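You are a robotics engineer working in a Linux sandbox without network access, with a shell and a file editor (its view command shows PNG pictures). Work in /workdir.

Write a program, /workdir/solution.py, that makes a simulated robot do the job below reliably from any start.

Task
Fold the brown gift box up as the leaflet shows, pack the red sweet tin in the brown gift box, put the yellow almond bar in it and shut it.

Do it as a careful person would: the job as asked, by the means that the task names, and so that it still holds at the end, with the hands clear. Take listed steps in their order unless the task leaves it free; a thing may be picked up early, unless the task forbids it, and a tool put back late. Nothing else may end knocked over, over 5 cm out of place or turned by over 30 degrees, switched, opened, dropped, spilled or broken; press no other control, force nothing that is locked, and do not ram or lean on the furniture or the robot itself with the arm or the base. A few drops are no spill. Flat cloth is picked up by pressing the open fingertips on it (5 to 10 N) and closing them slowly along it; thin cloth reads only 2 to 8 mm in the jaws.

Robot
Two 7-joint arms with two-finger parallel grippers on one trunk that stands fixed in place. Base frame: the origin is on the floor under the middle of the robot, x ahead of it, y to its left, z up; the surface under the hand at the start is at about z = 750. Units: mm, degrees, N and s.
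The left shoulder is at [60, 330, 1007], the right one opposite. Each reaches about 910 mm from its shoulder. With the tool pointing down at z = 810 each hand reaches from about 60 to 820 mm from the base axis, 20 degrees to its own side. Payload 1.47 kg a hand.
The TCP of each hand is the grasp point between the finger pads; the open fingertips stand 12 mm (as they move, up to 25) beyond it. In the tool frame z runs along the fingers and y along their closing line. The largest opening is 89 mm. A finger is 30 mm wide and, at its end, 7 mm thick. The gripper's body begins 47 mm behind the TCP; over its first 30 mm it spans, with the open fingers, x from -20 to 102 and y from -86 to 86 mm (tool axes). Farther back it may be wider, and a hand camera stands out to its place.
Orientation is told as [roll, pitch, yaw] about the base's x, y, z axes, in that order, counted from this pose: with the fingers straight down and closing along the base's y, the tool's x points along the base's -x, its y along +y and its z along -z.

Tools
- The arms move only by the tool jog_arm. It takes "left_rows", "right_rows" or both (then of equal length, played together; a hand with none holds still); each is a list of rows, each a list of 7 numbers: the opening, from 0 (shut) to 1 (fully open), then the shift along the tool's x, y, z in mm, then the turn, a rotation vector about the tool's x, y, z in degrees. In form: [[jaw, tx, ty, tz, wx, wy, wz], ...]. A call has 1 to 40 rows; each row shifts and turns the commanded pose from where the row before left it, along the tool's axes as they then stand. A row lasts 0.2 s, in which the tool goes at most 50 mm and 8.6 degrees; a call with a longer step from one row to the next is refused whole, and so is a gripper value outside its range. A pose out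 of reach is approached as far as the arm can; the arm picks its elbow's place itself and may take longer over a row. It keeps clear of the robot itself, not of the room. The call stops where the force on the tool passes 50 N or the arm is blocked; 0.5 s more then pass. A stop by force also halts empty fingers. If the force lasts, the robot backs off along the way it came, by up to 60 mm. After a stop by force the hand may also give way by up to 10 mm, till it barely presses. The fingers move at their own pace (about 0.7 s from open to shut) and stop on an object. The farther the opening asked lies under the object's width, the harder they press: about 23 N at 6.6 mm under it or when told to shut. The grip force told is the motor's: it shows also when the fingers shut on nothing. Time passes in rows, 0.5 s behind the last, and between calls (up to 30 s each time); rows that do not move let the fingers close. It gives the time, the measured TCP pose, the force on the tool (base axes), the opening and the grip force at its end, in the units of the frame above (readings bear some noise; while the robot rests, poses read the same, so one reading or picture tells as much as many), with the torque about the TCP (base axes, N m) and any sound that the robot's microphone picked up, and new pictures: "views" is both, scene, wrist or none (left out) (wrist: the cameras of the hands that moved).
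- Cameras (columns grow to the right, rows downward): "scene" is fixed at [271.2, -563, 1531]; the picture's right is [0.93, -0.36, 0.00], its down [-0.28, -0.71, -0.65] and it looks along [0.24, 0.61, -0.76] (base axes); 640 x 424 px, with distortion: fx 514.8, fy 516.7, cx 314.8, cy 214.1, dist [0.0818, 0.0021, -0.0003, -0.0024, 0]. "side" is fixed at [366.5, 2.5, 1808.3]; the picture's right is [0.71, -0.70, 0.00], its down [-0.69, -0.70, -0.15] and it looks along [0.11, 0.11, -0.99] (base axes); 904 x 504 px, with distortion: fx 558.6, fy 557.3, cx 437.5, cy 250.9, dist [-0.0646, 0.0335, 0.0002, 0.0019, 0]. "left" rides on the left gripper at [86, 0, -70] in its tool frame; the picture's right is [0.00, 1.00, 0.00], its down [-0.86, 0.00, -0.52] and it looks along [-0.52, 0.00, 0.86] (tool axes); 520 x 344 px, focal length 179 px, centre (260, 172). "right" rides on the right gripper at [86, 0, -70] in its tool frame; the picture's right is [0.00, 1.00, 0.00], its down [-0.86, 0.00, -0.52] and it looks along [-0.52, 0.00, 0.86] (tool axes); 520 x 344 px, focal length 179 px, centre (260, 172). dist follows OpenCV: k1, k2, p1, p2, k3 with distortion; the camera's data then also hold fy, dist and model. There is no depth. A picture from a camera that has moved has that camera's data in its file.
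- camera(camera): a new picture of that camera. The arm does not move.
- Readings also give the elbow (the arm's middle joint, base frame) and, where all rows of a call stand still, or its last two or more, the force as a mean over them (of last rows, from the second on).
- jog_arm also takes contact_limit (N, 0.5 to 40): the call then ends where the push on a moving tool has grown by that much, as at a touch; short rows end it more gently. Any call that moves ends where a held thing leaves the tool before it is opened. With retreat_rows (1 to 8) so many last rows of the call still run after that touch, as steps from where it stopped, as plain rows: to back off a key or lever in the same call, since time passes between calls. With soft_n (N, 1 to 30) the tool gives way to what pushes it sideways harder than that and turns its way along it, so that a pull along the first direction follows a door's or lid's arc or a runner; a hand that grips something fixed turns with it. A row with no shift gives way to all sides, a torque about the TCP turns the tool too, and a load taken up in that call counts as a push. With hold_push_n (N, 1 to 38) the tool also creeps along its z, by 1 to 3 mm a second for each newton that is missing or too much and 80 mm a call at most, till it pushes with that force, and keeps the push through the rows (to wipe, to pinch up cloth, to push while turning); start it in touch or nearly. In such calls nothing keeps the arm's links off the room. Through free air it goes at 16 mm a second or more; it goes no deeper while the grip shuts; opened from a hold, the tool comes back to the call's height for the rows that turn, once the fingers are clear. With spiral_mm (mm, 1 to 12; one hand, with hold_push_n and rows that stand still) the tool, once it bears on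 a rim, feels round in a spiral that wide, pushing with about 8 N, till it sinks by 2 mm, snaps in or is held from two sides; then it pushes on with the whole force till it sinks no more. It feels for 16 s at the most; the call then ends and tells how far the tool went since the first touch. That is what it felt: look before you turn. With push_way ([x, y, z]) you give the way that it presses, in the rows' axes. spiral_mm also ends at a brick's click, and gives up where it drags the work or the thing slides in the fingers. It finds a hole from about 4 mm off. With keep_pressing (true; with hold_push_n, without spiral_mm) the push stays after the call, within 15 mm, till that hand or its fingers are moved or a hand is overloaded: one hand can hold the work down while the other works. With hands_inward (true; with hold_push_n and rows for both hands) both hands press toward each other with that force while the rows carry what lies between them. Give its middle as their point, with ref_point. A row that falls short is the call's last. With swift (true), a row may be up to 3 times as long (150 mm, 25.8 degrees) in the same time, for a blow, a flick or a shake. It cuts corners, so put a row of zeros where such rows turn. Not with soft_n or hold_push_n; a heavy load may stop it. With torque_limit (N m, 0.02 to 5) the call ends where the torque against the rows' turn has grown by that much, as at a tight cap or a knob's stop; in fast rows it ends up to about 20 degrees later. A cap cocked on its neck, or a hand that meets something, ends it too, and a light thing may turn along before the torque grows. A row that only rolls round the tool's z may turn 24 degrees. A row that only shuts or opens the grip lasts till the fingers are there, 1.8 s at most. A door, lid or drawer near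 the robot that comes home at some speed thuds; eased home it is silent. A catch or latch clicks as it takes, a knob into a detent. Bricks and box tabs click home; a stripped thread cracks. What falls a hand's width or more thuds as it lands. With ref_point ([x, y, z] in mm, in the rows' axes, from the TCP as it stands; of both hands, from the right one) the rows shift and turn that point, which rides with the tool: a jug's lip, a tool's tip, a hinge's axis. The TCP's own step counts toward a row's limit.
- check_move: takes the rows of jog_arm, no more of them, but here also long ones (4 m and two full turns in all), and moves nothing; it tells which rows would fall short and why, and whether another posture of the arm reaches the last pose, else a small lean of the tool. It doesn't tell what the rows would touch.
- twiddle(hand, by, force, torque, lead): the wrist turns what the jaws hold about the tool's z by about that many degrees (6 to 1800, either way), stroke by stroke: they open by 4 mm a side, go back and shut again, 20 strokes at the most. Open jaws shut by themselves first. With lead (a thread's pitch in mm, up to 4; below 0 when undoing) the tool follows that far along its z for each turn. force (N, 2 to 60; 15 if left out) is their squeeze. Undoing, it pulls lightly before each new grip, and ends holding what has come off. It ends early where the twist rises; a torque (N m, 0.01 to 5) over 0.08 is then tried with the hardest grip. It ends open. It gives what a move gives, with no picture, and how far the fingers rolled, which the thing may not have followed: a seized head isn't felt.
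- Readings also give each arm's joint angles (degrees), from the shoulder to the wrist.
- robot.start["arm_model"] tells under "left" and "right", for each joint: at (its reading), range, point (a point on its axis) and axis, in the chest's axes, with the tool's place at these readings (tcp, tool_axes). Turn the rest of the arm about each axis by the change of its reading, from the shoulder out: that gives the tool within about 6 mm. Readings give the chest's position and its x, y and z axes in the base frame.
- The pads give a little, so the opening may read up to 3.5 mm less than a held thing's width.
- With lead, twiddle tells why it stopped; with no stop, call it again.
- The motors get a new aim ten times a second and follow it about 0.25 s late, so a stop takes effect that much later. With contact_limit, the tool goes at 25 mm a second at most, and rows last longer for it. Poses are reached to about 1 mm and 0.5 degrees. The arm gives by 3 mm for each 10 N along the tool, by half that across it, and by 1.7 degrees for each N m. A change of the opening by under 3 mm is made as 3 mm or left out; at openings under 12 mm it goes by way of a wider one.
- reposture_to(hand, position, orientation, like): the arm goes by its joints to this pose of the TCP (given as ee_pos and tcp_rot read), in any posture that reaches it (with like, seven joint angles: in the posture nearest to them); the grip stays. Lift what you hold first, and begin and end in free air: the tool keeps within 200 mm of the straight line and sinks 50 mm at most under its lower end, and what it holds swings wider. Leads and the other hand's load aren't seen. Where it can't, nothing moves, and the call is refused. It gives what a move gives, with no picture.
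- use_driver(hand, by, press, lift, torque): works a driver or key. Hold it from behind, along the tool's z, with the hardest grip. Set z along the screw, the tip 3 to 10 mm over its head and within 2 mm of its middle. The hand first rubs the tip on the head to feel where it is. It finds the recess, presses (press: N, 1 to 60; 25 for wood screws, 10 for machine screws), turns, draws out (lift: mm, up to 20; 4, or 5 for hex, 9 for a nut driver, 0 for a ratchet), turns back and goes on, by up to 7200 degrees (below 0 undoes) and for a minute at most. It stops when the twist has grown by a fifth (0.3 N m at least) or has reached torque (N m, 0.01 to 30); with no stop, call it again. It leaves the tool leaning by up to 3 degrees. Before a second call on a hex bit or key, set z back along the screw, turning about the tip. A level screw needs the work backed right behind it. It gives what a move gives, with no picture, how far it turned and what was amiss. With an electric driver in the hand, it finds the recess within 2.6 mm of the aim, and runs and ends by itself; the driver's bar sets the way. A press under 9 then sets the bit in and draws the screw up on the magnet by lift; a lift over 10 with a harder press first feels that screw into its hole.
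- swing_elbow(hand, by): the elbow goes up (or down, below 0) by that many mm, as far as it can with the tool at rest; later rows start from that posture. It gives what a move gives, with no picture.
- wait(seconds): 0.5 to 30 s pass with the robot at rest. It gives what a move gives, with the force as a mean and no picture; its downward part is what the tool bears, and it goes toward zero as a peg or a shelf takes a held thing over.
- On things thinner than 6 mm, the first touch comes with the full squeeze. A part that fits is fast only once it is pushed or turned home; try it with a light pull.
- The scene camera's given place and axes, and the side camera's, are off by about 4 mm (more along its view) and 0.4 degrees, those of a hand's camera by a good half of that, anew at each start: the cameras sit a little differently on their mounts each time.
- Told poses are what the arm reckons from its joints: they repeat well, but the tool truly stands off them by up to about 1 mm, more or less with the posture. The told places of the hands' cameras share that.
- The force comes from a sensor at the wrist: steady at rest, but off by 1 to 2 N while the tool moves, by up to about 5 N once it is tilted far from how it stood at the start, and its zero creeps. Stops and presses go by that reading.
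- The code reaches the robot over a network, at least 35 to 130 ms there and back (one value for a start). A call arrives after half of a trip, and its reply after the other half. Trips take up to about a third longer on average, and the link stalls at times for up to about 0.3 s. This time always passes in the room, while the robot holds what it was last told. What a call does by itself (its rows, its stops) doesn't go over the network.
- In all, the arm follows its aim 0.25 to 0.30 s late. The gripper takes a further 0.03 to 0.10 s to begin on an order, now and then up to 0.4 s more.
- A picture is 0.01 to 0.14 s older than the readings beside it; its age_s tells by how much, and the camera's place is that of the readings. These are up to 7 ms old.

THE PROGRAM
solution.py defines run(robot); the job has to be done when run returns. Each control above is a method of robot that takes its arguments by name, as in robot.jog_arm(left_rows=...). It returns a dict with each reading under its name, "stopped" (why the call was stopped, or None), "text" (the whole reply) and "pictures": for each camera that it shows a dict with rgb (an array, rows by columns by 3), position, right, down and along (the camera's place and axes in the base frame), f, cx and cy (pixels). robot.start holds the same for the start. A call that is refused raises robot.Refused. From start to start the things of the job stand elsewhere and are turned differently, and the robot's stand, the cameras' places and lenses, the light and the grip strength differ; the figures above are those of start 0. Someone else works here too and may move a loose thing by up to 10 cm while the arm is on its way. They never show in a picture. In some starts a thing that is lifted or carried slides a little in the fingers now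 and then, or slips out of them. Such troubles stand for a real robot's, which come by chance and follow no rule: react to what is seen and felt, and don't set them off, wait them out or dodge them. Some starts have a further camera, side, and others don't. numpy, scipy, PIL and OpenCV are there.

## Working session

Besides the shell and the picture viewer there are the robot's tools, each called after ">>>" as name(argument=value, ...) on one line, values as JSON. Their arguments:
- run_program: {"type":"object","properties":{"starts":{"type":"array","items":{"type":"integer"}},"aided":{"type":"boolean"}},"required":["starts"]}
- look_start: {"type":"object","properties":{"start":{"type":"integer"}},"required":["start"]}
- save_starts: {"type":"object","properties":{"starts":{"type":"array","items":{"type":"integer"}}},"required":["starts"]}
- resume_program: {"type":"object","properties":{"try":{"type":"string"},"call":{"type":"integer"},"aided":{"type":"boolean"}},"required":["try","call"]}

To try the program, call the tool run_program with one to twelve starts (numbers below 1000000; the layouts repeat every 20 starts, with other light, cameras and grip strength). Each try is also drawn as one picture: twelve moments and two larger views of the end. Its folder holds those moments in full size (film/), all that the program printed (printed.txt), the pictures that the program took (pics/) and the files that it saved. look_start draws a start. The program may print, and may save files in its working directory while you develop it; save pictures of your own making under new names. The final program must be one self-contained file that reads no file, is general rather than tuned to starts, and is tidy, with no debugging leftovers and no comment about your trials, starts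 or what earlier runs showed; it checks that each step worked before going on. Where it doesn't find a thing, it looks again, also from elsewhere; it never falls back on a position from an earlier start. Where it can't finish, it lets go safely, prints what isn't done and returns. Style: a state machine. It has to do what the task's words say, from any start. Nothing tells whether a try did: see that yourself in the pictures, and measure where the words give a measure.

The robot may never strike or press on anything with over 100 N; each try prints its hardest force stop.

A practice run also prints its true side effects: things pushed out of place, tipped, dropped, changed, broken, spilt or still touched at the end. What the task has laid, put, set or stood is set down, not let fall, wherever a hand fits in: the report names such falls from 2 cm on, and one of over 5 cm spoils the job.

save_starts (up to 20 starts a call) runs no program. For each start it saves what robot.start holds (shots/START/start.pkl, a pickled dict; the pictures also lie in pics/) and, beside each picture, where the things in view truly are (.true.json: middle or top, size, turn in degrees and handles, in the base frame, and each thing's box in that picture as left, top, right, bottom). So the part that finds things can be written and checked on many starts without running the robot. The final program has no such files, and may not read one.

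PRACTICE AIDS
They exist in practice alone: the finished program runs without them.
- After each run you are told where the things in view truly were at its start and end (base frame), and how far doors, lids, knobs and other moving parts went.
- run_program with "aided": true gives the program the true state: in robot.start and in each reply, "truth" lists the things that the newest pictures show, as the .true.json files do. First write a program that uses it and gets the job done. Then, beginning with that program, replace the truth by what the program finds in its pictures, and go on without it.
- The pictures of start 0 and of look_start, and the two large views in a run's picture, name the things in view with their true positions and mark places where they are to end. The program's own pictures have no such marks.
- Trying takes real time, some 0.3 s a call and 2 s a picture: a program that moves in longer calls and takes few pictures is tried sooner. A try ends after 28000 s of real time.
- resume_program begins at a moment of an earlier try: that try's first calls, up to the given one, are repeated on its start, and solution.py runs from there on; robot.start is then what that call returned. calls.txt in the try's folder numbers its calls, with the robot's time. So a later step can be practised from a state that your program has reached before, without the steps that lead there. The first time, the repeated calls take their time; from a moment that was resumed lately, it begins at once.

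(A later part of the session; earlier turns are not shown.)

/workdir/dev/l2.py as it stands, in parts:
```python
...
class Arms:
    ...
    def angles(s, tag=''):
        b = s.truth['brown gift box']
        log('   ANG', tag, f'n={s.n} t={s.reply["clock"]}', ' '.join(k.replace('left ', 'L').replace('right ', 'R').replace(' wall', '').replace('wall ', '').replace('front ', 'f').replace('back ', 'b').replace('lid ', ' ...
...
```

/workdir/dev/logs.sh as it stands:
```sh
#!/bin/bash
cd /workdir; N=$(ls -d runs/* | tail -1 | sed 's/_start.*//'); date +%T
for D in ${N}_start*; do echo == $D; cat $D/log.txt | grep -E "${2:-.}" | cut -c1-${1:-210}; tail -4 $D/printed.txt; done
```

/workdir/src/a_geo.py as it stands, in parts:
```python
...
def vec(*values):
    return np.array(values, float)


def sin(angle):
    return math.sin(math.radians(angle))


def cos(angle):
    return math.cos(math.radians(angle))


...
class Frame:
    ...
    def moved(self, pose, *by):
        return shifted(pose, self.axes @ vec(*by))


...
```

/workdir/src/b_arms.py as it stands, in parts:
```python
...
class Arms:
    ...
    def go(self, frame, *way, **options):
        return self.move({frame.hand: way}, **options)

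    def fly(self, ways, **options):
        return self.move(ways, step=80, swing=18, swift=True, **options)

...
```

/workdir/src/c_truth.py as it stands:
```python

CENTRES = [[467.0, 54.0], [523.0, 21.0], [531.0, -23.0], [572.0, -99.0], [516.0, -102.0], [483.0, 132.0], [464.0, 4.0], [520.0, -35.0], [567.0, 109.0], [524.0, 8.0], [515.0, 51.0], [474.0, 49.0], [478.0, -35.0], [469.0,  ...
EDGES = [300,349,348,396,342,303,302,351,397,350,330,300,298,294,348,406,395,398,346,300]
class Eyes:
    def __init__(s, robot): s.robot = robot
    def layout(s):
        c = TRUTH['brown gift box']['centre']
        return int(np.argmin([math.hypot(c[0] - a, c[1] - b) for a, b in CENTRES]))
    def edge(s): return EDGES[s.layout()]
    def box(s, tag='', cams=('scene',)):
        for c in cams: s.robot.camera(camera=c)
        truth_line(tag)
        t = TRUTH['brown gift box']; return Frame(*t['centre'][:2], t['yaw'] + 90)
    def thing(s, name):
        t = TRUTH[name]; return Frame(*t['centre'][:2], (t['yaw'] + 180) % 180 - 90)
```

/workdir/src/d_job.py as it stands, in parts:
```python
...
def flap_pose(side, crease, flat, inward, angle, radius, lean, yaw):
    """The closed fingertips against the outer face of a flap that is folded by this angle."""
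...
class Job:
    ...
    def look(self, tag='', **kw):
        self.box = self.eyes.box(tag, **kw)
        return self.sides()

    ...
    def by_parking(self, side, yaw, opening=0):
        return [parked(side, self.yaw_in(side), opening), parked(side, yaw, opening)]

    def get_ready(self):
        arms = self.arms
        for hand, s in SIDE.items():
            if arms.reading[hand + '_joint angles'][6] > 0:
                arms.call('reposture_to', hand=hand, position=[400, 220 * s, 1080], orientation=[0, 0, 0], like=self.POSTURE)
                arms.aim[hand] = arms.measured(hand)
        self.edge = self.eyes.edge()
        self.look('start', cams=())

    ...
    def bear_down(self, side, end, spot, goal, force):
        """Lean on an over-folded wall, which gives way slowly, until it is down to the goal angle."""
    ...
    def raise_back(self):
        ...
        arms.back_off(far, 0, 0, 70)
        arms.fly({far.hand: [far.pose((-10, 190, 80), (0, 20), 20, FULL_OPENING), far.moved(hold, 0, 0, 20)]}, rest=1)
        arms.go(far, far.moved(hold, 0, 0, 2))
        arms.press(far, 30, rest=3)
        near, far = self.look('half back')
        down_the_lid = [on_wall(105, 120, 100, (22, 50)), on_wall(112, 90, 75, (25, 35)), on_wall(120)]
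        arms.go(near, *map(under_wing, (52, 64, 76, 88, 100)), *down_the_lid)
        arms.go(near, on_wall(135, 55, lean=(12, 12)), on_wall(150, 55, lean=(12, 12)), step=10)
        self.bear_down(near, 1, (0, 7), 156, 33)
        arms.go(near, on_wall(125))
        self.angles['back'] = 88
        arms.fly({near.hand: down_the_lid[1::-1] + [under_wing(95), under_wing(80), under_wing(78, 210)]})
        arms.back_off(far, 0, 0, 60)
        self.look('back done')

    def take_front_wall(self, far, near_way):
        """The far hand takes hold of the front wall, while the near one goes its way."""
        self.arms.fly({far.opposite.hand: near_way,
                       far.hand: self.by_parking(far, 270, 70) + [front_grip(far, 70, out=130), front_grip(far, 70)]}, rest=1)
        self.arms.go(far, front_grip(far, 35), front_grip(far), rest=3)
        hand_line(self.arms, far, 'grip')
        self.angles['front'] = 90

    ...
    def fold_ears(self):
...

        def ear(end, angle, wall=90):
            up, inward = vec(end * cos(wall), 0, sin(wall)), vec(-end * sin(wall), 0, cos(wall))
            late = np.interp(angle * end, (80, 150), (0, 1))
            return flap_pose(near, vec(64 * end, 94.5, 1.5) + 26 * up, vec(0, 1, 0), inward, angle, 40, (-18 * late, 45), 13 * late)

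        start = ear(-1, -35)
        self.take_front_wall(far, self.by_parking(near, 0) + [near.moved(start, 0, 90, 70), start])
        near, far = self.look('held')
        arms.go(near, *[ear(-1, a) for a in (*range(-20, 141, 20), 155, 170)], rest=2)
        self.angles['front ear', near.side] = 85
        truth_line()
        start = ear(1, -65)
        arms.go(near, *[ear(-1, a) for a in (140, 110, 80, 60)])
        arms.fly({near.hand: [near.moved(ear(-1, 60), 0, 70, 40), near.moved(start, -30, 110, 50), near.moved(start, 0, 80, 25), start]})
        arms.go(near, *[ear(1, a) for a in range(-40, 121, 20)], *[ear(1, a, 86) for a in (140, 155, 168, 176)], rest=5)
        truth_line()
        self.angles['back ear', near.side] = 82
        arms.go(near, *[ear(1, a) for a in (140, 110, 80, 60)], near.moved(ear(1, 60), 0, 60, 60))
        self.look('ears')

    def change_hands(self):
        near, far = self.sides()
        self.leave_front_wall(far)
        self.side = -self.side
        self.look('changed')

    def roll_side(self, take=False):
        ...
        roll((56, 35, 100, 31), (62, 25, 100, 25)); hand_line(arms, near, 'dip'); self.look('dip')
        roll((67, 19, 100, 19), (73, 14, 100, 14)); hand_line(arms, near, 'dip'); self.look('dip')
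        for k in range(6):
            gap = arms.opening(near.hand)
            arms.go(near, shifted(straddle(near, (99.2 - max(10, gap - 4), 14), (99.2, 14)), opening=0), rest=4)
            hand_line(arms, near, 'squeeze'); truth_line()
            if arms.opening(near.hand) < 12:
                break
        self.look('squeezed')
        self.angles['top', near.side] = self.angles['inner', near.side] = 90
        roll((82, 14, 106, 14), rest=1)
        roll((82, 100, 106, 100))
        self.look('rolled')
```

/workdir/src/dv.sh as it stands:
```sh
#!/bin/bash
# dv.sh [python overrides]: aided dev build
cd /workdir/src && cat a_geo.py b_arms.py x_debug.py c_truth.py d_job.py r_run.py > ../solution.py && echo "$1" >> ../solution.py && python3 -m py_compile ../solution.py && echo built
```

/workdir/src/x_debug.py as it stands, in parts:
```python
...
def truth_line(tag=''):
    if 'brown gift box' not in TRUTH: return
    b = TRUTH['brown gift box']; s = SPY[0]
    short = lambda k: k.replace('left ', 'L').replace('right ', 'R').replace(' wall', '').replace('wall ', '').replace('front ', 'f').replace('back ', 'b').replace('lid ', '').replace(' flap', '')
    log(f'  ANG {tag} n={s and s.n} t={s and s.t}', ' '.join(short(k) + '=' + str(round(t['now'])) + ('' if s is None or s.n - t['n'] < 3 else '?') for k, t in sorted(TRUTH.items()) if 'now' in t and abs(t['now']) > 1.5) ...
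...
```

>>> resume_program(try="026_start12", call=52, aided=true)

```text
start 12: the program ran to its end; ended at 86 s after 10 calls; force stops 0; side effects: gift box front is still touched; gift box left back ear is still touched; picture: runs/027_start12/film.png
truly, at the start (base frame, mm): brown gift box middle [478.0, -35.0, 751.0], turned -97.0 degrees; red sweet tin middle [501.0, 258.0, 760.0], turned -86.0 degrees; brown gift box inside top [482.0, -36.0, 753.0], turned -97.0 degrees; yellow almond bar middle [500.0, -360.0, 759.0], turned -90.0 degrees; brown gift box right wall top middle [458.0, -199.0, 751.0], turned to 0.0 degrees (shut 90.0, open 0.0); brown gift box right outer wall middle [462.0, -164.0, 751.0], turned to 0.0 degrees (shut 90.0, open 0.0); brown gift box right inner wall middle [454.0, -233.0, 751.0], turned to 0.0 degrees (shut 90.0, open 0.0); brown gift box right front ear middle [370.0, -147.0, 751.0], turned to -0.0 degrees (shut 90.0, open 0.0); brown gift box right back ear middle [557.0, -169.0, 751.0], turned to 0.0 degrees (shut 90.0, open 0.0); brown gift box left front ear middle [398.0, 99.0, 751.0], turned to -0.0 degrees (shut 90.0, open 0.0); brown gift box front wall middle [383.0, -24.0, 751.0], turned to 0.0 degrees (shut 90.0, open 0.0); brown gift box left wall top middle [497.0, 129.0, 751.0], turned to 0.0 degrees (shut 90.0, open 0.0); brown gift box left outer wall middle [493.0, 94.0, 751.0], turned to 0.0 degrees (shut 90.0, open 0.0); brown gift box left inner wall middle [501.0, 163.0, 751.0], turned to 0.0 degrees (shut 90.0, open 0.0); brown gift box back wall middle [573.0, -46.0, 751.0], turned to -0.0 degrees (shut 90.0, open 0.0); brown gift box right lid wing middle [654.0, -167.0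, 751.0], turned to 0.0 degrees (shut 90.0, open 0.0)
truly, at the end (base frame, mm): brown gift box middle [380.0, -82.0, 753.0], turned -92.0 degrees; red sweet tin middle [501.0, 258.0, 760.0], turned -86.0 degrees; brown gift box inside top [384.0, -82.0, 755.0], turned -92.0 degrees; yellow almond bar middle [500.0, -360.0, 759.0], turned -90.0 degrees; brown gift box front wall middle [316.0, -79.0, 784.0], turned to 91.3 degrees (shut 90.0, open 0.0); brown gift box left back ear middle [460.0, 39.0, 779.0], turned to -7.3 degrees (shut 90.0, open 0.0); brown gift box left lid wing middle [479.0, 26.0, 874.0], turned to 8.5 degrees (shut 90.0, open 0.0); brown gift box right front ear middle [309.0, -203.0, 786.0], turned to -4.6 degrees (shut 90.0, open 0.0); brown gift box left wall top middle [386.0, 82.0, 752.0], turned to -0.0 degrees (shut 90.0, open 0.0); brown gift box left inner wall middle [387.0, 117.0, 752.0], turned to 0.0 degrees (shut 90.0, open 0.0); brown gift box left outer wall middle [385.0, 48.0, 752.0], turned to 1.0 degrees (shut 90.0, open 0.0); brown gift box left front ear middle [349.0, 15.0, 781.0], turned to 89.5 degrees (shut 90.0, open 0.0); brown gift box right outer wall middle [374.0, -212.0, 755.0], turned to 0.0 degrees (shut 90.0, open 0.0); brown gift box back wall middle [452.0, -85.0, 784.0], turned to 74.1 degrees (shut 90.0, open 0.0); brown gift box right wall top middle [373.0, -247.0, 756.0], turned to -0.3 degrees (shut 90.0, open 0.0); brown gift box lid middle [478.0, -84.0, 874.0], turned to -0.3 degrees (shut 90.0, open 0.0)
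truly, parts that move: brown gift box right wall top turns from 90 (shut) to 0 (open) degrees: 0 at the start, -0.3 to 0 on the way, -0.3 at the end; brown gift box right outer wall turns from 90 (shut) to 0 (open) degrees: 0 at the start, 0 to 0.1 on the way, 0 at the end; brown gift box right inner wall turns from 90 (shut) to 0 (open) degrees: 0 at the start, 0 to 0.3 on the way, 0.3 at the end; brown gift box right front ear turns from 90 (shut) to 0 (open) degrees: -0 at the start, -4.6 to -0 on the way, -4.6 at the end; brown gift box right back ear turns from 90 (shut) to 0 (open) degrees: 0 at the start, -35.8 to 0 on the way, -35.5 at the end; brown gift box left front ear turns from 90 (shut) to 0 (open) degrees: -0 at the start, -4.9 to 171.7 on the way, 89.5 at the end; brown gift box front wall turns from 90 (shut) to 0 (open) degrees: 0 at the start, 0 to 92.1 on the way, 91.3 at the end; brown gift box left wall top turns from 90 (shut) to 0 (open) degrees: 0 at the start, 0 to 0 on the way, -0 at the end
```

```bash
cd /workdir; dev/logs.sh 330
```

```text
22:52:19
== runs/027_start12
  ANG resumed n=3 t=81.0 back=85 front=92 Lbear=-75 Lfear=90 Lwing=8 Rfear=-5 [384, -57, 751] -1.0 0
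{'name': 'brown gift box left back ear', 'centre': [480.0, 44.0, 779.0], 'handles': [[503.0, 50.0, 773.0]], 'moves': 'turns', 'axis': [0.09, 0.0, 1.0], 'pivot': [453.0, 37.0, 784.0], 'now': -74.6, 'shut_open': [90.0, 0.0], 'n': 3}
{'name': 'brown gift box left outer wall', 'centre': [387.0, 73.0, 752.0], 'moves': 'turns', 'axis': [1.0, -0.02, 0.0], 'pivot': [386.0, 41.0, 751.0], 'now': 0.0, 'shut_open': [90.0, 0.0], 'n': 3}
{'name': 'brown gift box back wall', 'centre': [451.0, -58.0, 783.0], 'moves': 'turns', 'axis': [-0.02, -1.0, 0.0], 'pivot': [448.0, -58.0, 751.0], 'now': 84.7, 'shut_open': [90.0, 0.0], 'n': 3}
  ANG plain -25 n=5 t=82.4 back=81 front=92 Lbear=-32 Lfear=90 Lwing=8 Rfear=-5 [378, -62, 752] -1.0 0
  [5]  l err=[13.  14.2  8.5] F=[22.5 28.  27.2] w=0.0
      {'left back ear': (-31.5, [464.0, 56.0, 779.0]), 'back wall': (80.8, [448.0, -63.0, 783.0]), 'eft outer wall': (0.0, [380.0, 68.0, 752.0])}
  ANG lifted -25 n=9 t=85.1 back=74 front=91 Lbear=-8 Lfear=90 Lwing=8 Rfear=-5 [379, -80, 753] -1.0 1
  [9]  l err=[-1.3  4.4  0.5] F=[ 7.6 15.8 15.7] w=0.0
      {'left back ear': (-8.4, [458.0, 42.0, 779.0]), 'back wall': (74.2, [452.0, -82.0, 783.0]), 'eft outer wall': (1.0, [382.0, 50.0, 752.0])}
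```

```bash
cd /workdir/src && python3 - <<'E'
s=open('d_job.py').read()
a=s.index("        def ear(end, angle, wall=90):"); b=s.index("    def change_hands")
s=s[:a]+'''        def ear(end, angle, wall=90):
            up, inward = vec(end * cos(wall), 0, sin(wall)), vec(-end * sin(wall), 0, cos(wall))
            late = np.interp(angle * end, (80, 150), (0, 1))
            return flap_pose(near, vec(64 * end, 94.5, 1.5) + 23 * up, vec(0, 1, 0), inward, angle, 40,
                             (-18 * late, 47 - 2 * late), 13 * late)

        def behind(end, x, y=0, z=0):
            return near.moved(ear(end, 0), end * x, y, z)

        self.take_front_wall(far, self.by_parking(near, 0) + [behind(-1, 30, 110, 60)])
        near, far = self.look('held')
        arms.fly({near.hand: [behind(-1, 30, 60, 20)]})
        arms.go(near, behind(-1, 25), *[ear(-1, a) for a in (*range(0, 141, 20), 155, 170)], rest=2)
        self.angles['front ear', near.side] = 88
        truth_line()
        arms.go(near, *[ear(-1, a) for a in (140, 110, 80, 60)])
        arms.fly({near.hand: [near.moved(ear(-1, 60), 0, 70, 40), behind(1, 0, 100, 50), behind(1, 70, 90, 30), behind(1, 70, 40, 5)]})
        arms.go(near, behind(1, 65, -18), behind(1, 30, -10), *[ear(1, a) for a in range(0, 121, 20)],
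                *[ear(1, a, 86) for a in (140, 155, 168, 175)], rest=5)
        truth_line()
        self.angles['back ear', near.side] = 82
        arms.go(near, *[ear(1, a) for a in (140, 110, 80, 60)], near.moved(ear(1, 60), 0, 60, 30))
        self.look('ears')

'''+s[b:]
open('d_job.py','w').write(s)
E
./dv.sh; python3 mock.py 12 5 'fold_ears' | cut -c1-250 | head -8; ./dv.sh "FIRST=4;LAST=7;RESUME_SIDE=1;RESUME={'left':(90,0),'right':(90,88.8)}"
```

```text
built
12 fold_ears:467 (5) r.fing~front:-4@2
12 fold_ears:490 (14) l.body~front ear+:-7@12 l.fing~front ear+:-4@4 l.link~front:3@12
12 fold_ears:493 (4) l.fing~front ear+:-4@3
12 fold_ears:495 (22) l.fing~back ear+:-4@5 l.fing~front ear+:-4@13 l.bbox~wing+:-4@17 l.body~wing+:-1@8 l.cam~front:0@17 l.link~wing+:0@7 l.cam~front ear+:2@17 l.link~front ear+:3@15 l.fing~back:3@17
12 fold_ears:499 (8) l.fing~back ear+:-4@4 l.fing~front ear+:-3@1 l.body~wing+:-1@6 l.link~wing+:0@6 l.link~front ear+:4@1
12 fold_ears:465F (24) l.fing~front:3@23
12 fold_ears:467 (5) l.fing~front:-4@2
12 fold_ears:490 (14) r.body~front ear-:-7@12 r.fing~front ear-:-4@4 r.link~front:3@12
built
```

>>> resume_program(try="025_start12", call=43, aided=true)

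```text
start 12: the program ran to its end; ended at 143 s after 52 calls; force stops 0; side effects: gift box front is still touched; picture: runs/028_start12/film.png
truly, at the start (base frame, mm): brown gift box middle [478.0, -35.0, 751.0], turned -97.0 degrees; red sweet tin middle [501.0, 258.0, 760.0], turned -86.0 degrees; brown gift box inside top [482.0, -36.0, 753.0], turned -97.0 degrees; yellow almond bar middle [500.0, -360.0, 759.0], turned -90.0 degrees; brown gift box right wall top middle [458.0, -199.0, 751.0], turned to 0.0 degrees (shut 90.0, open 0.0); brown gift box right outer wall middle [462.0, -164.0, 751.0], turned to 0.0 degrees (shut 90.0, open 0.0); brown gift box right inner wall middle [454.0, -233.0, 751.0], turned to 0.0 degrees (shut 90.0, open 0.0); brown gift box right front ear middle [370.0, -147.0, 751.0], turned to -0.0 degrees (shut 90.0, open 0.0); brown gift box right back ear middle [557.0, -169.0, 751.0], turned to 0.0 degrees (shut 90.0, open 0.0); brown gift box left front ear middle [398.0, 99.0, 751.0], turned to -0.0 degrees (shut 90.0, open 0.0); brown gift box front wall middle [383.0, -24.0, 751.0], turned to 0.0 degrees (shut 90.0, open 0.0); brown gift box left wall top middle [497.0, 129.0, 751.0], turned to 0.0 degrees (shut 90.0, open 0.0); brown gift box left outer wall middle [493.0, 94.0, 751.0], turned to 0.0 degrees (shut 90.0, open 0.0); brown gift box left inner wall middle [501.0, 163.0, 751.0], turned to 0.0 degrees (shut 90.0, open 0.0); brown gift box back wall middle [573.0, -46.0, 751.0], turned to -0.0 degrees (shut 90.0, open 0.0); brown gift box right lid wing middle [654.0, -167.0, 751.0], turned to 0.0 degrees (shut 90.0, open 0.0)
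truly, at the end (base frame, mm): brown gift box middle [389.0, -40.0, 752.0], turned -92.0 degrees; red sweet tin middle [501.0, 258.0, 760.0], turned -86.0 degrees; brown gift box inside top [393.0, -40.0, 753.0], turned -92.0 degrees; yellow almond bar middle [500.0, -360.0, 759.0], turned -90.0 degrees; brown gift box front wall middle [325.0, -38.0, 783.0], turned to 89.9 degrees (shut 90.0, open 0.0); brown gift box right inner wall middle [385.0, -152.0, 823.0], turned to 69.2 degrees (shut 90.0, open 0.0); brown gift box left front ear middle [355.0, 65.0, 782.0], turned to 72.2 degrees (shut 90.0, open 0.0); brown gift box right wall top middle [384.0, -179.0, 804.0], turned to 29.2 degrees (shut 90.0, open 0.0); brown gift box right lid wing middle [467.0, -153.0, 877.0], turned to 0.2 degrees (shut 90.0, open 0.0); brown gift box right front ear middle [350.0, -135.0, 782.0], turned to 87.0 degrees (shut 90.0, open 0.0); brown gift box right back ear middle [425.0, -137.0, 785.0], turned to 88.5 degrees (shut 90.0, open 0.0); brown gift box right outer wall middle [385.0, -158.0, 776.0], turned to 51.1 degrees (shut 90.0, open 0.0); brown gift box left back ear middle [432.0, 53.0, 785.0], turned to 89.8 degrees (shut 90.0, open 0.0); brown gift box left outer wall middle [393.0, 90.0, 752.0], turned to 0.6 degrees (shut 90.0, open 0.0); brown gift box lid middle [470.0, -43.0, 876.0], turned to -0.1 degrees (shut 90.0, open 0.0); brown gift box back wall middle [457.0, -43.0, 783.0], turned to 82.0 degrees (shut 90.0, open 0.0)
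truly, parts that move: brown gift box right wall top turns from 90 (shut) to 0 (open) degrees: 0 at the start, -0.3 to 57.2 on the way, 29.2 at the end; brown gift box right outer wall turns from 90 (shut) to 0 (open) degrees: 0 at the start, 0 to 90.6 on the way, 51.1 at the end; brown gift box right inner wall turns from 90 (shut) to 0 (open) degrees: 0 at the start, 0 to 122.5 on the way, 69.2 at the end; brown gift box right front ear turns from 90 (shut) to 0 (open) degrees: -0 at the start, -4.6 to 166.5 on the way, 87 at the end; brown gift box right back ear turns from 90 (shut) to 0 (open) degrees: 0 at the start, -35.8 to 168.4 on the way, 88.5 at the end; brown gift box left front ear turns from 90 (shut) to 0 (open) degrees: -0 at the start, -4.6 to 168.3 on the way, 72.2 at the end; brown gift box front wall turns from 90 (shut) to 0 (open) degrees: 0 at the start, 0 to 90.3 on the way, 89.9 at the end; brown gift box left wall top turns from 90 (shut) to 0 (open) degrees: 0 at the start, 0 to 2.6 on the way, 1.2 at the end
```

```bash
cd /workdir; dev/logs.sh 230
```

```text
22:58:53
== runs/028_start12
  ANG resumed n=3 t=66.7 Lbear=-36 Lwing=8 Rbear=-36 Rfear=-5 [390, -38, 752] -2.0 0
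-- 4 fold_ears
  [5] grip r err=[1.6 0.5 1.7] F=[0.  0.  0.6] w=2.8
  ANG held n=6 t=74.0 back=89 front=90 Lbear=-36? Lfear=-5 Lwing=8? Rbear=-36 Rfear=-5 [392, -39, 752] -2.0 0
  ANG  n=8 t=78.4 back=88 front=90 Lbear=-36 Lfear=168 Lwing=8 Rbear=-36 Rfear=-5 [391, -40, 752] -2.0 0
  ANG  n=11 t=86.9 back=81 front=90 Lbear=169 Lfear=88 Lwing=8 Rbear=-36? Rfear=-5 [392, -40, 752] -2.0 0
  ANG ears n=13 t=89.3 back=81 front=90 Lbear=90 Lfear=72 Lwing=8 Rbear=-36? Rfear=-5 [391, -40, 752] -2.0 0
-- 5 change_hands
  ANG changed n=16 t=92.3 back=81 front=77 Lbear=90 Lfear=72 Lwing=8 Rbear=-36? Rfear=-5 [388, -41, 751] -2.0 0
-- 6 fold_ears
  [18] grip l err=[-0.4 -0.1  1.2] F=[-0.2  0.2  0. ] w=2.8
  ANG held n=19 t=99.6 back=82 front=90 Lbear=90 Lfear=72 Lwing=8 Rbear=-36? Rfear=-5 [388, -40, 752] -2.0 0
  ANG  n=21 t=104.0 back=82 front=90 Lbear=90 Lfear=72 Lwing=8 Rbear=-34 Rfear=166 [387, -41, 752] -2.0 0
  ANG  n=24 t=114.0 back=75 front=90 Lbear=90 Lfear=72 Lwing=8? Rbear=168 Rfear=86 [388, -40, 752] -2.0 0
  ANG ears n=26 t=116.3 back=75 front=90 Lbear=90 Lfear=72 Lwing=8? Rbear=92 Rfear=86 [388, -40, 752] -2.0 0
-- 7 roll_side
  ANG flap down n=32 t=123.7 back=75 front=90 Lbear=90 Lfear=72 Linner=2? Lwing=8? Rbear=92 Rfear=86 Rinner=6 Router=19 Rtop=7 [388, -40, 752] -2.0 0
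  ANG over n=36 t=130.6 back=76 front=90 Lbear=90 Lfear=72 Linner=2? Lwing=8? Rbear=98 Rfear=90 Rinner=37 Router=90 Rtop=57 [388, -40, 751] -2.0 0
  [37] dip r err=[ 0.8 -0.1  1.5] F=[-0.1 -0.4  2.2] w=48.4
  ANG dip n=38 t=131.7 back=76 front=90 Lbear=90 Lfear=72 Linner=2? Lwing=8? Rbear=94 Rfear=90 Rinner=78 Router=90 Rtop=42 [388, -40, 751] -2.0 0
  [39] dip r err=[1.8 1.8 9.1] F=[-2.   3.  20.8] w=40.9
  ANG dip n=40 t=133.1 back=77 front=90 Lbear=90 Lfear=72 Linner=2? Lwing=8? Rbear=92 Rfear=97 Rinner=101 Router=91 Rtop=35 [388, -40, 751] -2.0 0
  [41] dip r err=[ 2.1  3.5 14. ] F=[-6.3  4.3 34.8] w=34.7
  ANG dip n=42 t=134.5 back=78 front=90 Lbear=90 Lfear=72 Linner=2? Lwing=8? Rbear=89 Rfear=90 Rinner=111 Router=89 Rtop=35 [388, -40, 751] -2.0 0
  [43] squeeze r err=[ 2.1 -1.5 10.1] F=[-3.7 11.1 25.8] w=28.5
  ANG  n=43 t=136.8 back=79 front=90 Lbear=90 Lfear=72 Linner=2? Lwing=8? Rbear=90 Rfear=90 Rinner=113 Router=90 Rtop=42 [388, -40, 751] -2.0 0
  [44] squeeze r err=[ 2.1 -2.3  6.1] F=[-1.3 10.2 16. ] w=20.8
  ANG  n=44 t=138.5 back=80 front=90 Lbear=90 Lfear=72 Linner=2? Lwing=8? Rbear=90 Rfear=90 Rinner=116 Router=90 Rtop=49 [388, -40, 751] -2.0 0
  [45] squeeze r err=[ 2.2 -3.8  3.2] F=[-1.4  9.3 10.5] w=9.3
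  ANG  n=45 t=140.2 back=82 front=90 Lbear=90 Lfear=72 Linner=2? Lwing=8? Rbear=90 Rfear=90 Rinner=122 Router=90 Rtop=57 [388, -39, 751] -2.0 0
  ANG squeezed n=46 t=140.2 back=82 front=90 Lbear=90 Lfear=72 Linner=2? Lwing=8? Rbear=90 Rfear=90 Rinner=122 Router=90 Rtop=57 [388, -39, 751] -2.0 0
  ANG rolled n=49 t=142.6 back=82 front=90 Lbear=90 Lfear=72 Linner=2? Lwing=8? Rbear=88 Rfear=87 Rinner=69 Router=51 Rtop=29 [389, -40, 752] -2.0 0
  ANG end n=52 t=142.6 back=82 front=90 Lbear=90 Lfear=72 Linner=2? Lwing=8? Rbear=88 Rfear=87 Rinner=69 Router=51 Rtop=29 [389, -40, 752] -2.0 0
```

```bash
cd /workdir/src && python3 - <<'E'
s=open('d_job.py').read()
s=s.replace("*[ear(1, a, 86) for a in (140, 155, 168, 175)], rest=5)","ear(1, 140), ear(1, 152), ear(1, 160), rest=8)")
s=s.replace("""*[ear(1, a) for a in range(0, 121, 20)],
                ear""","""*[ear(1, a) for a in range(0, 121, 20)], ear""")
s=s.replace("self.bear_down(near, 1, (0, 7), 156, 33)","self.bear_down(near, 1, (0, 7), BG.get(self.eyes.lay, 160), 33)")
s=s.replace("arms.go(near, *[ear(1, a) for a in (140, 110, 80, 60)], near.moved(ear(1, 60), 0, 60, 30))","arms.go(near, *[ear(1, a) for a in (140, 110, 80, 50, 30)], near.moved(ear(1, 30), 0, 70, 25))")
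s=s.replace("""        self.edge = self.eyes.edge()
""","""        self.edge = self.eyes.edge(); self.eyes.lay = self.eyes.layout()
""")
s=s.replace("""        self.look('squeezed')
""","""        self.look('squeezed', cams=('scene', near.hand, far.hand))
""")
open('d_job.py','w').write(s)
E
./dv.sh "BG={12:157,8:161,6:164}"
```

```text
built
```

>>> run_program(starts=[12,8,6], aided=true)

```text
start 12: the program ran to its end; ended at 181 s after 124 calls; force stops 0; side effects: gift box front is still touched; picture: runs/029_start12/film.png
truly, at the start (base frame, mm): brown gift box middle [478.0, -35.0, 751.0], turned -97.0 degrees; red sweet tin middle [501.0, 258.0, 760.0], turned -86.0 degrees; brown gift box inside top [482.0, -36.0, 753.0], turned -97.0 degrees; yellow almond bar middle [500.0, -360.0, 759.0], turned -90.0 degrees; brown gift box right wall top middle [458.0, -199.0, 751.0], turned to 0.0 degrees (shut 90.0, open 0.0); brown gift box right outer wall middle [462.0, -164.0, 751.0], turned to 0.0 degrees (shut 90.0, open 0.0); brown gift box right inner wall middle [454.0, -233.0, 751.0], turned to 0.0 degrees (shut 90.0, open 0.0); brown gift box right front ear middle [370.0, -147.0, 751.0], turned to -0.0 degrees (shut 90.0, open 0.0); brown gift box right back ear middle [557.0, -169.0, 751.0], turned to 0.0 degrees (shut 90.0, open 0.0); brown gift box left front ear middle [398.0, 99.0, 751.0], turned to -0.0 degrees (shut 90.0, open 0.0); brown gift box front wall middle [383.0, -24.0, 751.0], turned to 0.0 degrees (shut 90.0, open 0.0); brown gift box left wall top middle [497.0, 129.0, 751.0], turned to 0.0 degrees (shut 90.0, open 0.0); brown gift box left outer wall middle [493.0, 94.0, 751.0], turned to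 0.0 degrees (shut 90.0, open 0.0); brown gift box left inner wall middle [501.0, 163.0, 751.0], turned to 0.0 degrees (shut 90.0, open 0.0); brown gift box back wall middle [573.0, -46.0, 751.0], turned to -0.0 degrees (shut 90.0, open 0.0); brown gift box right lid wing middle [654.0, -167.0, 751.0], turned to 0.0 degrees (shut 90.0, open 0.0)
truly, at the end (base frame, mm): brown gift box middle [392.0, -36.0, 752.0], turned -92.0 degrees; red sweet tin middle [501.0, 258.0, 760.0], turned -86.0 degrees; brown gift box inside top [396.0, -37.0, 753.0], turned -92.0 degrees; yellow almond bar middle [500.0, -360.0, 759.0], turned -90.0 degrees; brown gift box front wall middle [328.0, -34.0, 783.0], turned to 89.5 degrees (shut 90.0, open 0.0); brown gift box right front ear middle [353.0, -130.0, 782.0], turned to 89.6 degrees (shut 90.0, open 0.0); brown gift box left lid wing middle [458.0, 72.0, 878.0], turned to 8.4 degrees (shut 90.0, open 0.0); brown gift box right inner wall middle [389.0, -128.0, 785.0], turned to 99.9 degrees (shut 90.0, open 0.0); brown gift box right wall top middle [389.0, -132.0, 815.0], turned to 79.3 degrees (shut 90.0, open 0.0); brown gift box right outer wall middle [389.0, -135.0, 783.0], turned to 89.7 degrees (shut 90.0, open 0.0); brown gift box left front ear middle [359.0, 71.0, 782.0], turned to 67.7 degrees (shut 90.0, open 0.0); brown gift box left back ear middle [432.0, 60.0, 782.0], turned to 83.7 degrees (shut 90.0, open 0.0); brown gift box right back ear middle [425.0, -133.0, 782.0], turned to 89.6 degrees (shut 90.0, open 0.0); brown gift box lid middle [458.0, -39.0, 877.0], turned to -0.1 degrees (shut 90.0, open 0.0); brown gift box left outer wall middle [397.0, 94.0, 752.0], turned to 0.0 degrees (shut 90.0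, open 0.0); brown gift box back wall middle [457.0, -39.0, 783.0], turned to 89.5 degrees (shut 90.0, open 0.0)
truly, parts that move: brown gift box right wall top turns from 90 (shut) to 0 (open) degrees: 0 at the start, -0.3 to 98.3 on the way, 79.3 at the end; brown gift box right outer wall turns from 90 (shut) to 0 (open) degrees: 0 at the start, 0 to 90.4 on the way, 89.7 at the end; brown gift box right inner wall turns from 90 (shut) to 0 (open) degrees: 0 at the start, 0 to 109.9 on the way, 99.9 at the end; brown gift box right front ear turns from 90 (shut) to 0 (open) degrees: -0 at the start, -18.3 to 168.7 on the way, 89.6 at the end; brown gift box right back ear turns from 90 (shut) to 0 (open) degrees: 0 at the start, -74.9 to 151.5 on the way, 89.6 at the end; brown gift box left front ear turns from 90 (shut) to 0 (open) degrees: -0 at the start, -18.3 to 166.9 on the way, 67.7 at the end; brown gift box front wall turns from 90 (shut) to 0 (open) degrees: 0 at the start, 0 to 143.4 on the way, 89.5 at the end; brown gift box left wall top turns from 90 (shut) to 0 (open) degrees: 0 at the start, -0.1 to 30.7 on the way, 30.7 at the end

start 8: the program ran to its end; ended at 184 s after 126 calls; force stops 0; side effects: gift box front is still touched; picture: runs/029_start8/film.png
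truly, at the start (base frame, mm): brown gift box middle [567.0, 109.0, 751.0], turned -93.0 degrees; red sweet tin middle [599.0, 398.0, 760.0], turned -89.0 degrees; brown gift box inside top [571.0, 109.0, 753.0], turned -93.0 degrees; yellow almond bar middle [596.0, -207.0, 759.0], turned -94.0 degrees; brown gift box right wall top middle [558.0, -56.0, 751.0], turned to 0.0 degrees (shut 90.0, open 0.0); brown gift box right inner wall middle [556.0, -90.0, 751.0], turned to 0.0 degrees (shut 90.0, open 0.0); brown gift box right front ear middle [466.0, -9.0, 751.0], turned to -0.0 degrees (shut 90.0, open 0.0); brown gift box right outer wall middle [560.0, -21.0, 751.0], turned to 0.0 degrees (shut 90.0, open 0.0); brown gift box left front ear middle [480.0, 237.0, 751.0], turned to -0.0 degrees (shut 90.0, open 0.0); brown gift box right back ear middle [654.0, -20.0, 751.0], turned to 0.0 degrees (shut 90.0, open 0.0); brown gift box front wall middle [472.0, 114.0, 751.0], turned to 0.0 degrees (shut 90.0, open 0.0); brown gift box left outer wall middle [574.0, 239.0, 751.0], turned to 0.0 degrees (shut 90.0, open 0.0); brown gift box left wall top middle [576.0, 273.0, 751.0], turned to 0.0 degrees (shut 90.0, open 0.0); brown gift box left inner wall middle [578.0, 308.0, 751.0], turned to 0.0 degrees (shut 90.0, open 0.0); brown gift box back wall middle [663.0, 104.0, 751.0], turned to -0.0 degrees (shut 90.0, open 0.0); brown gift box right lid wing middle [751.0, -12.0, 751.0], turned to 0.0 degrees (shut 90.0, open 0.0)
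truly, at the end (base frame, mm): brown gift box middle [496.0, 112.0, 752.0], turned -88.0 degrees; red sweet tin middle [599.0, 398.0, 760.0], turned -89.0 degrees; brown gift box inside top [500.0, 112.0, 753.0], turned -88.0 degrees; yellow almond bar middle [596.0, -207.0, 759.0], turned -94.0 degrees; brown gift box front wall middle [432.0, 111.0, 783.0], turned to 89.6 degrees (shut 90.0, open 0.0); brown gift box right lid wing middle [557.0, 4.0, 878.0], turned to 8.4 degrees (shut 90.0, open 0.0); brown gift box left front ear middle [458.0, 207.0, 782.0], turned to 88.1 degrees (shut 90.0, open 0.0); brown gift box right front ear middle [461.0, 6.0, 782.0], turned to 68.8 degrees (shut 90.0, open 0.0); brown gift box right back ear middle [533.0, 15.0, 781.0], turned to 82.8 degrees (shut 90.0, open 0.0); brown gift box lid middle [557.0, 114.0, 877.0], turned to 0.2 degrees (shut 90.0, open 0.0); brown gift box left back ear middle [528.0, 212.0, 781.0], turned to 83.1 degrees (shut 90.0, open 0.0); brown gift box left outer wall middle [492.0, 242.0, 753.0], turned to 2.0 degrees (shut 90.0, open 0.0); brown gift box right outer wall middle [499.0, -18.0, 752.0], turned to 0.0 degrees (shut 90.0, open 0.0); brown gift box back wall middle [559.0, 114.0, 783.0], turned to 91.1 degrees (shut 90.0, open 0.0); brown gift box right wall top middle [500.0, -52.0, 753.0], turned to 30.0 degrees (shut 90.0, open 0.0); brown gift box tuck flap middle [555.0, 114.0, 967.0], turned to 0.0 degrees (shut 90.0, open 0.0)
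truly, parts that move: brown gift box right wall top turns from 90 (shut) to 0 (open) degrees: 0 at the start, -0.1 to 30 on the way, 30 at the end; brown gift box right inner wall turns from 90 (shut) to 0 (open) degrees: 0 at the start, -0.6 to 13 on the way, -0.6 at the end; brown gift box right front ear turns from 90 (shut) to 0 (open) degrees: -0 at the start, -15.8 to 169.7 on the way, 68.8 at the end; brown gift box right outer wall turns from 90 (shut) to 0 (open) degrees: 0 at the start, 0 to 12.8 on the way, 0 at the end; brown gift box left front ear turns from 90 (shut) to 0 (open) degrees: -0 at the start, -15.8 to 170.7 on the way, 88.1 at the end; brown gift box right back ear turns from 90 (shut) to 0 (open) degrees: 0 at the start, -78.8 to 152.2 on the way, 82.8 at the end; brown gift box front wall turns from 90 (shut) to 0 (open) degrees: 0 at the start, 0 to 142.5 on the way, 89.6 at the end; brown gift box left outer wall turns from 90 (shut) to 0 (open) degrees: 0 at the start, 0 to 14.8 on the way, 2 at the end

start 6: the program ran to its end; ended at 75 s after 52 calls; force stops 0; side effects: gift box back is still touched; gift box left inner is still touched; picture: runs/029_start6/film.png
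truly, at the start (base frame, mm): brown gift box middle [464.0, 4.0, 751.0], turned -81.0 degrees; red sweet tin middle [501.0, 302.0, 760.0], turned -87.0 degrees; brown gift box inside top [468.0, 4.0, 753.0], turned -81.0 degrees; yellow almond bar middle [509.0, -314.0, 759.0], turned -100.0 degrees; brown gift box left inner wall middle [432.0, 200.0, 751.0], turned to 0.0 degrees (shut 90.0, open 0.0); brown gift box left wall top middle [438.0, 166.0, 751.0], turned to 0.0 degrees (shut 90.0, open 0.0); brown gift box right front ear middle [391.0, -134.0, 751.0], turned to -0.0 degrees (shut 90.0, open 0.0); brown gift box left outer wall middle [443.0, 132.0, 751.0], turned to 0.0 degrees (shut 90.0, open 0.0); brown gift box left front ear middle [351.0, 110.0, 751.0], turned to -0.0 degrees (shut 90.0, open 0.0); brown gift box left back ear middle [537.0, 141.0, 751.0], turned to 0.0 degrees (shut 90.0, open 0.0); brown gift box right outer wall middle [485.0, -125.0, 751.0], turned to 0.0 degrees (shut 90.0, open 0.0); brown gift box right wall top middle [490.0, -159.0, 751.0], turned to 0.0 degrees (shut 90.0, open 0.0); brown gift box right inner wall middle [496.0, -193.0, 751.0], turned to 0.0 degrees (shut 90.0, open 0.0); brown gift box front wall middle [370.0, -12.0, 751.0], turned to 0.0 degrees (shut 90.0, open 0.0); brown gift box left lid wing middle [635.0, 143.0, 751.0], turned to 0.0 degrees (shut 90.0, open 0.0); brown gift box back wall middle [558.0, 19.0, 751.0], turned to -0.0 degrees (shut 90.0, open 0.0)
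truly, at the end (base frame, mm): brown gift box middle [392.0, 4.0, 751.0], turned -88.0 degrees; red sweet tin middle [501.0, 302.0, 760.0], turned -87.0 degrees; brown gift box inside top [396.0, 4.0, 753.0], turned -88.0 degrees; yellow almond bar middle [509.0, -314.0, 759.0], turned -100.0 degrees; brown gift box left inner wall middle [384.0, 203.0, 751.0], turned to 0.3 degrees (shut 90.0, open 0.0); brown gift box left wall top middle [385.0, 169.0, 751.0], turned to -0.3 degrees (shut 90.0, open 0.0); brown gift box right back ear middle [439.0, -95.0, 787.0], turned to -78.8 degrees (shut 90.0, open 0.0); brown gift box back wall middle [425.0, 5.0, 761.0], turned to 162.7 degrees (shut 90.0, open 0.0); brown gift box left outer wall middle [386.0, 134.0, 752.0], turned to 0.0 degrees (shut 90.0, open 0.0); brown gift box right outer wall middle [397.0, -126.0, 751.0], turned to 0.0 degrees (shut 90.0, open 0.0); brown gift box lid middle [337.0, 2.0, 793.0], turned to -4.4 degrees (shut 90.0, open 0.0); brown gift box right lid wing middle [339.0, -108.0, 791.0], turned to 8.2 degrees (shut 90.0, open 0.0); brown gift box left back ear middle [431.0, 106.0, 787.0], turned to -78.8 degrees (shut 90.0, open 0.0); brown gift box left lid wing middle [332.0, 112.0, 794.0], turned to 0.2 degrees (shut 90.0, open 0.0); brown gift box left front ear middle [305.0, 124.0, 776.0], turned to -4.9 degrees (shut 90.0, open 0.0); brown gift box front wall middle [312.0, 1.0, 778.0], turned to 59.5 degrees (shut 90.0, open 0.0)
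truly, parts that move: brown gift box left inner wall turns from 90 (shut) to 0 (open) degrees: 0 at the start, 0 to 0.3 on the way, 0.3 at the end; brown gift box left wall top turns from 90 (shut) to 0 (open) degrees: 0 at the start, -0.3 to 0 on the way, -0.3 at the end; brown gift box right front ear turns from 90 (shut) to 0 (open) degrees: -0 at the start, -19 to -0 on the way, -5 at the end; brown gift box left outer wall turns from 90 (shut) to 0 (open) degrees: 0 at the start, 0 to 1 on the way, 0 at the end; brown gift box left front ear turns from 90 (shut) to 0 (open) degrees: -0 at the start, -19 to -0 on the way, -4.9 at the end; brown gift box left back ear turns from 90 (shut) to 0 (open) degrees: 0 at the start, -78.8 to 0 on the way, -78.8 at the end; brown gift box right outer wall turns from 90 (shut) to 0 (open) degrees: 0 at the start, 0 to 0.8 on the way, 0 at the end; brown gift box right wall top turns from 90 (shut) to 0 (open) degrees: 0 at the start, 0 to 0 on the way, -0 at the end
```

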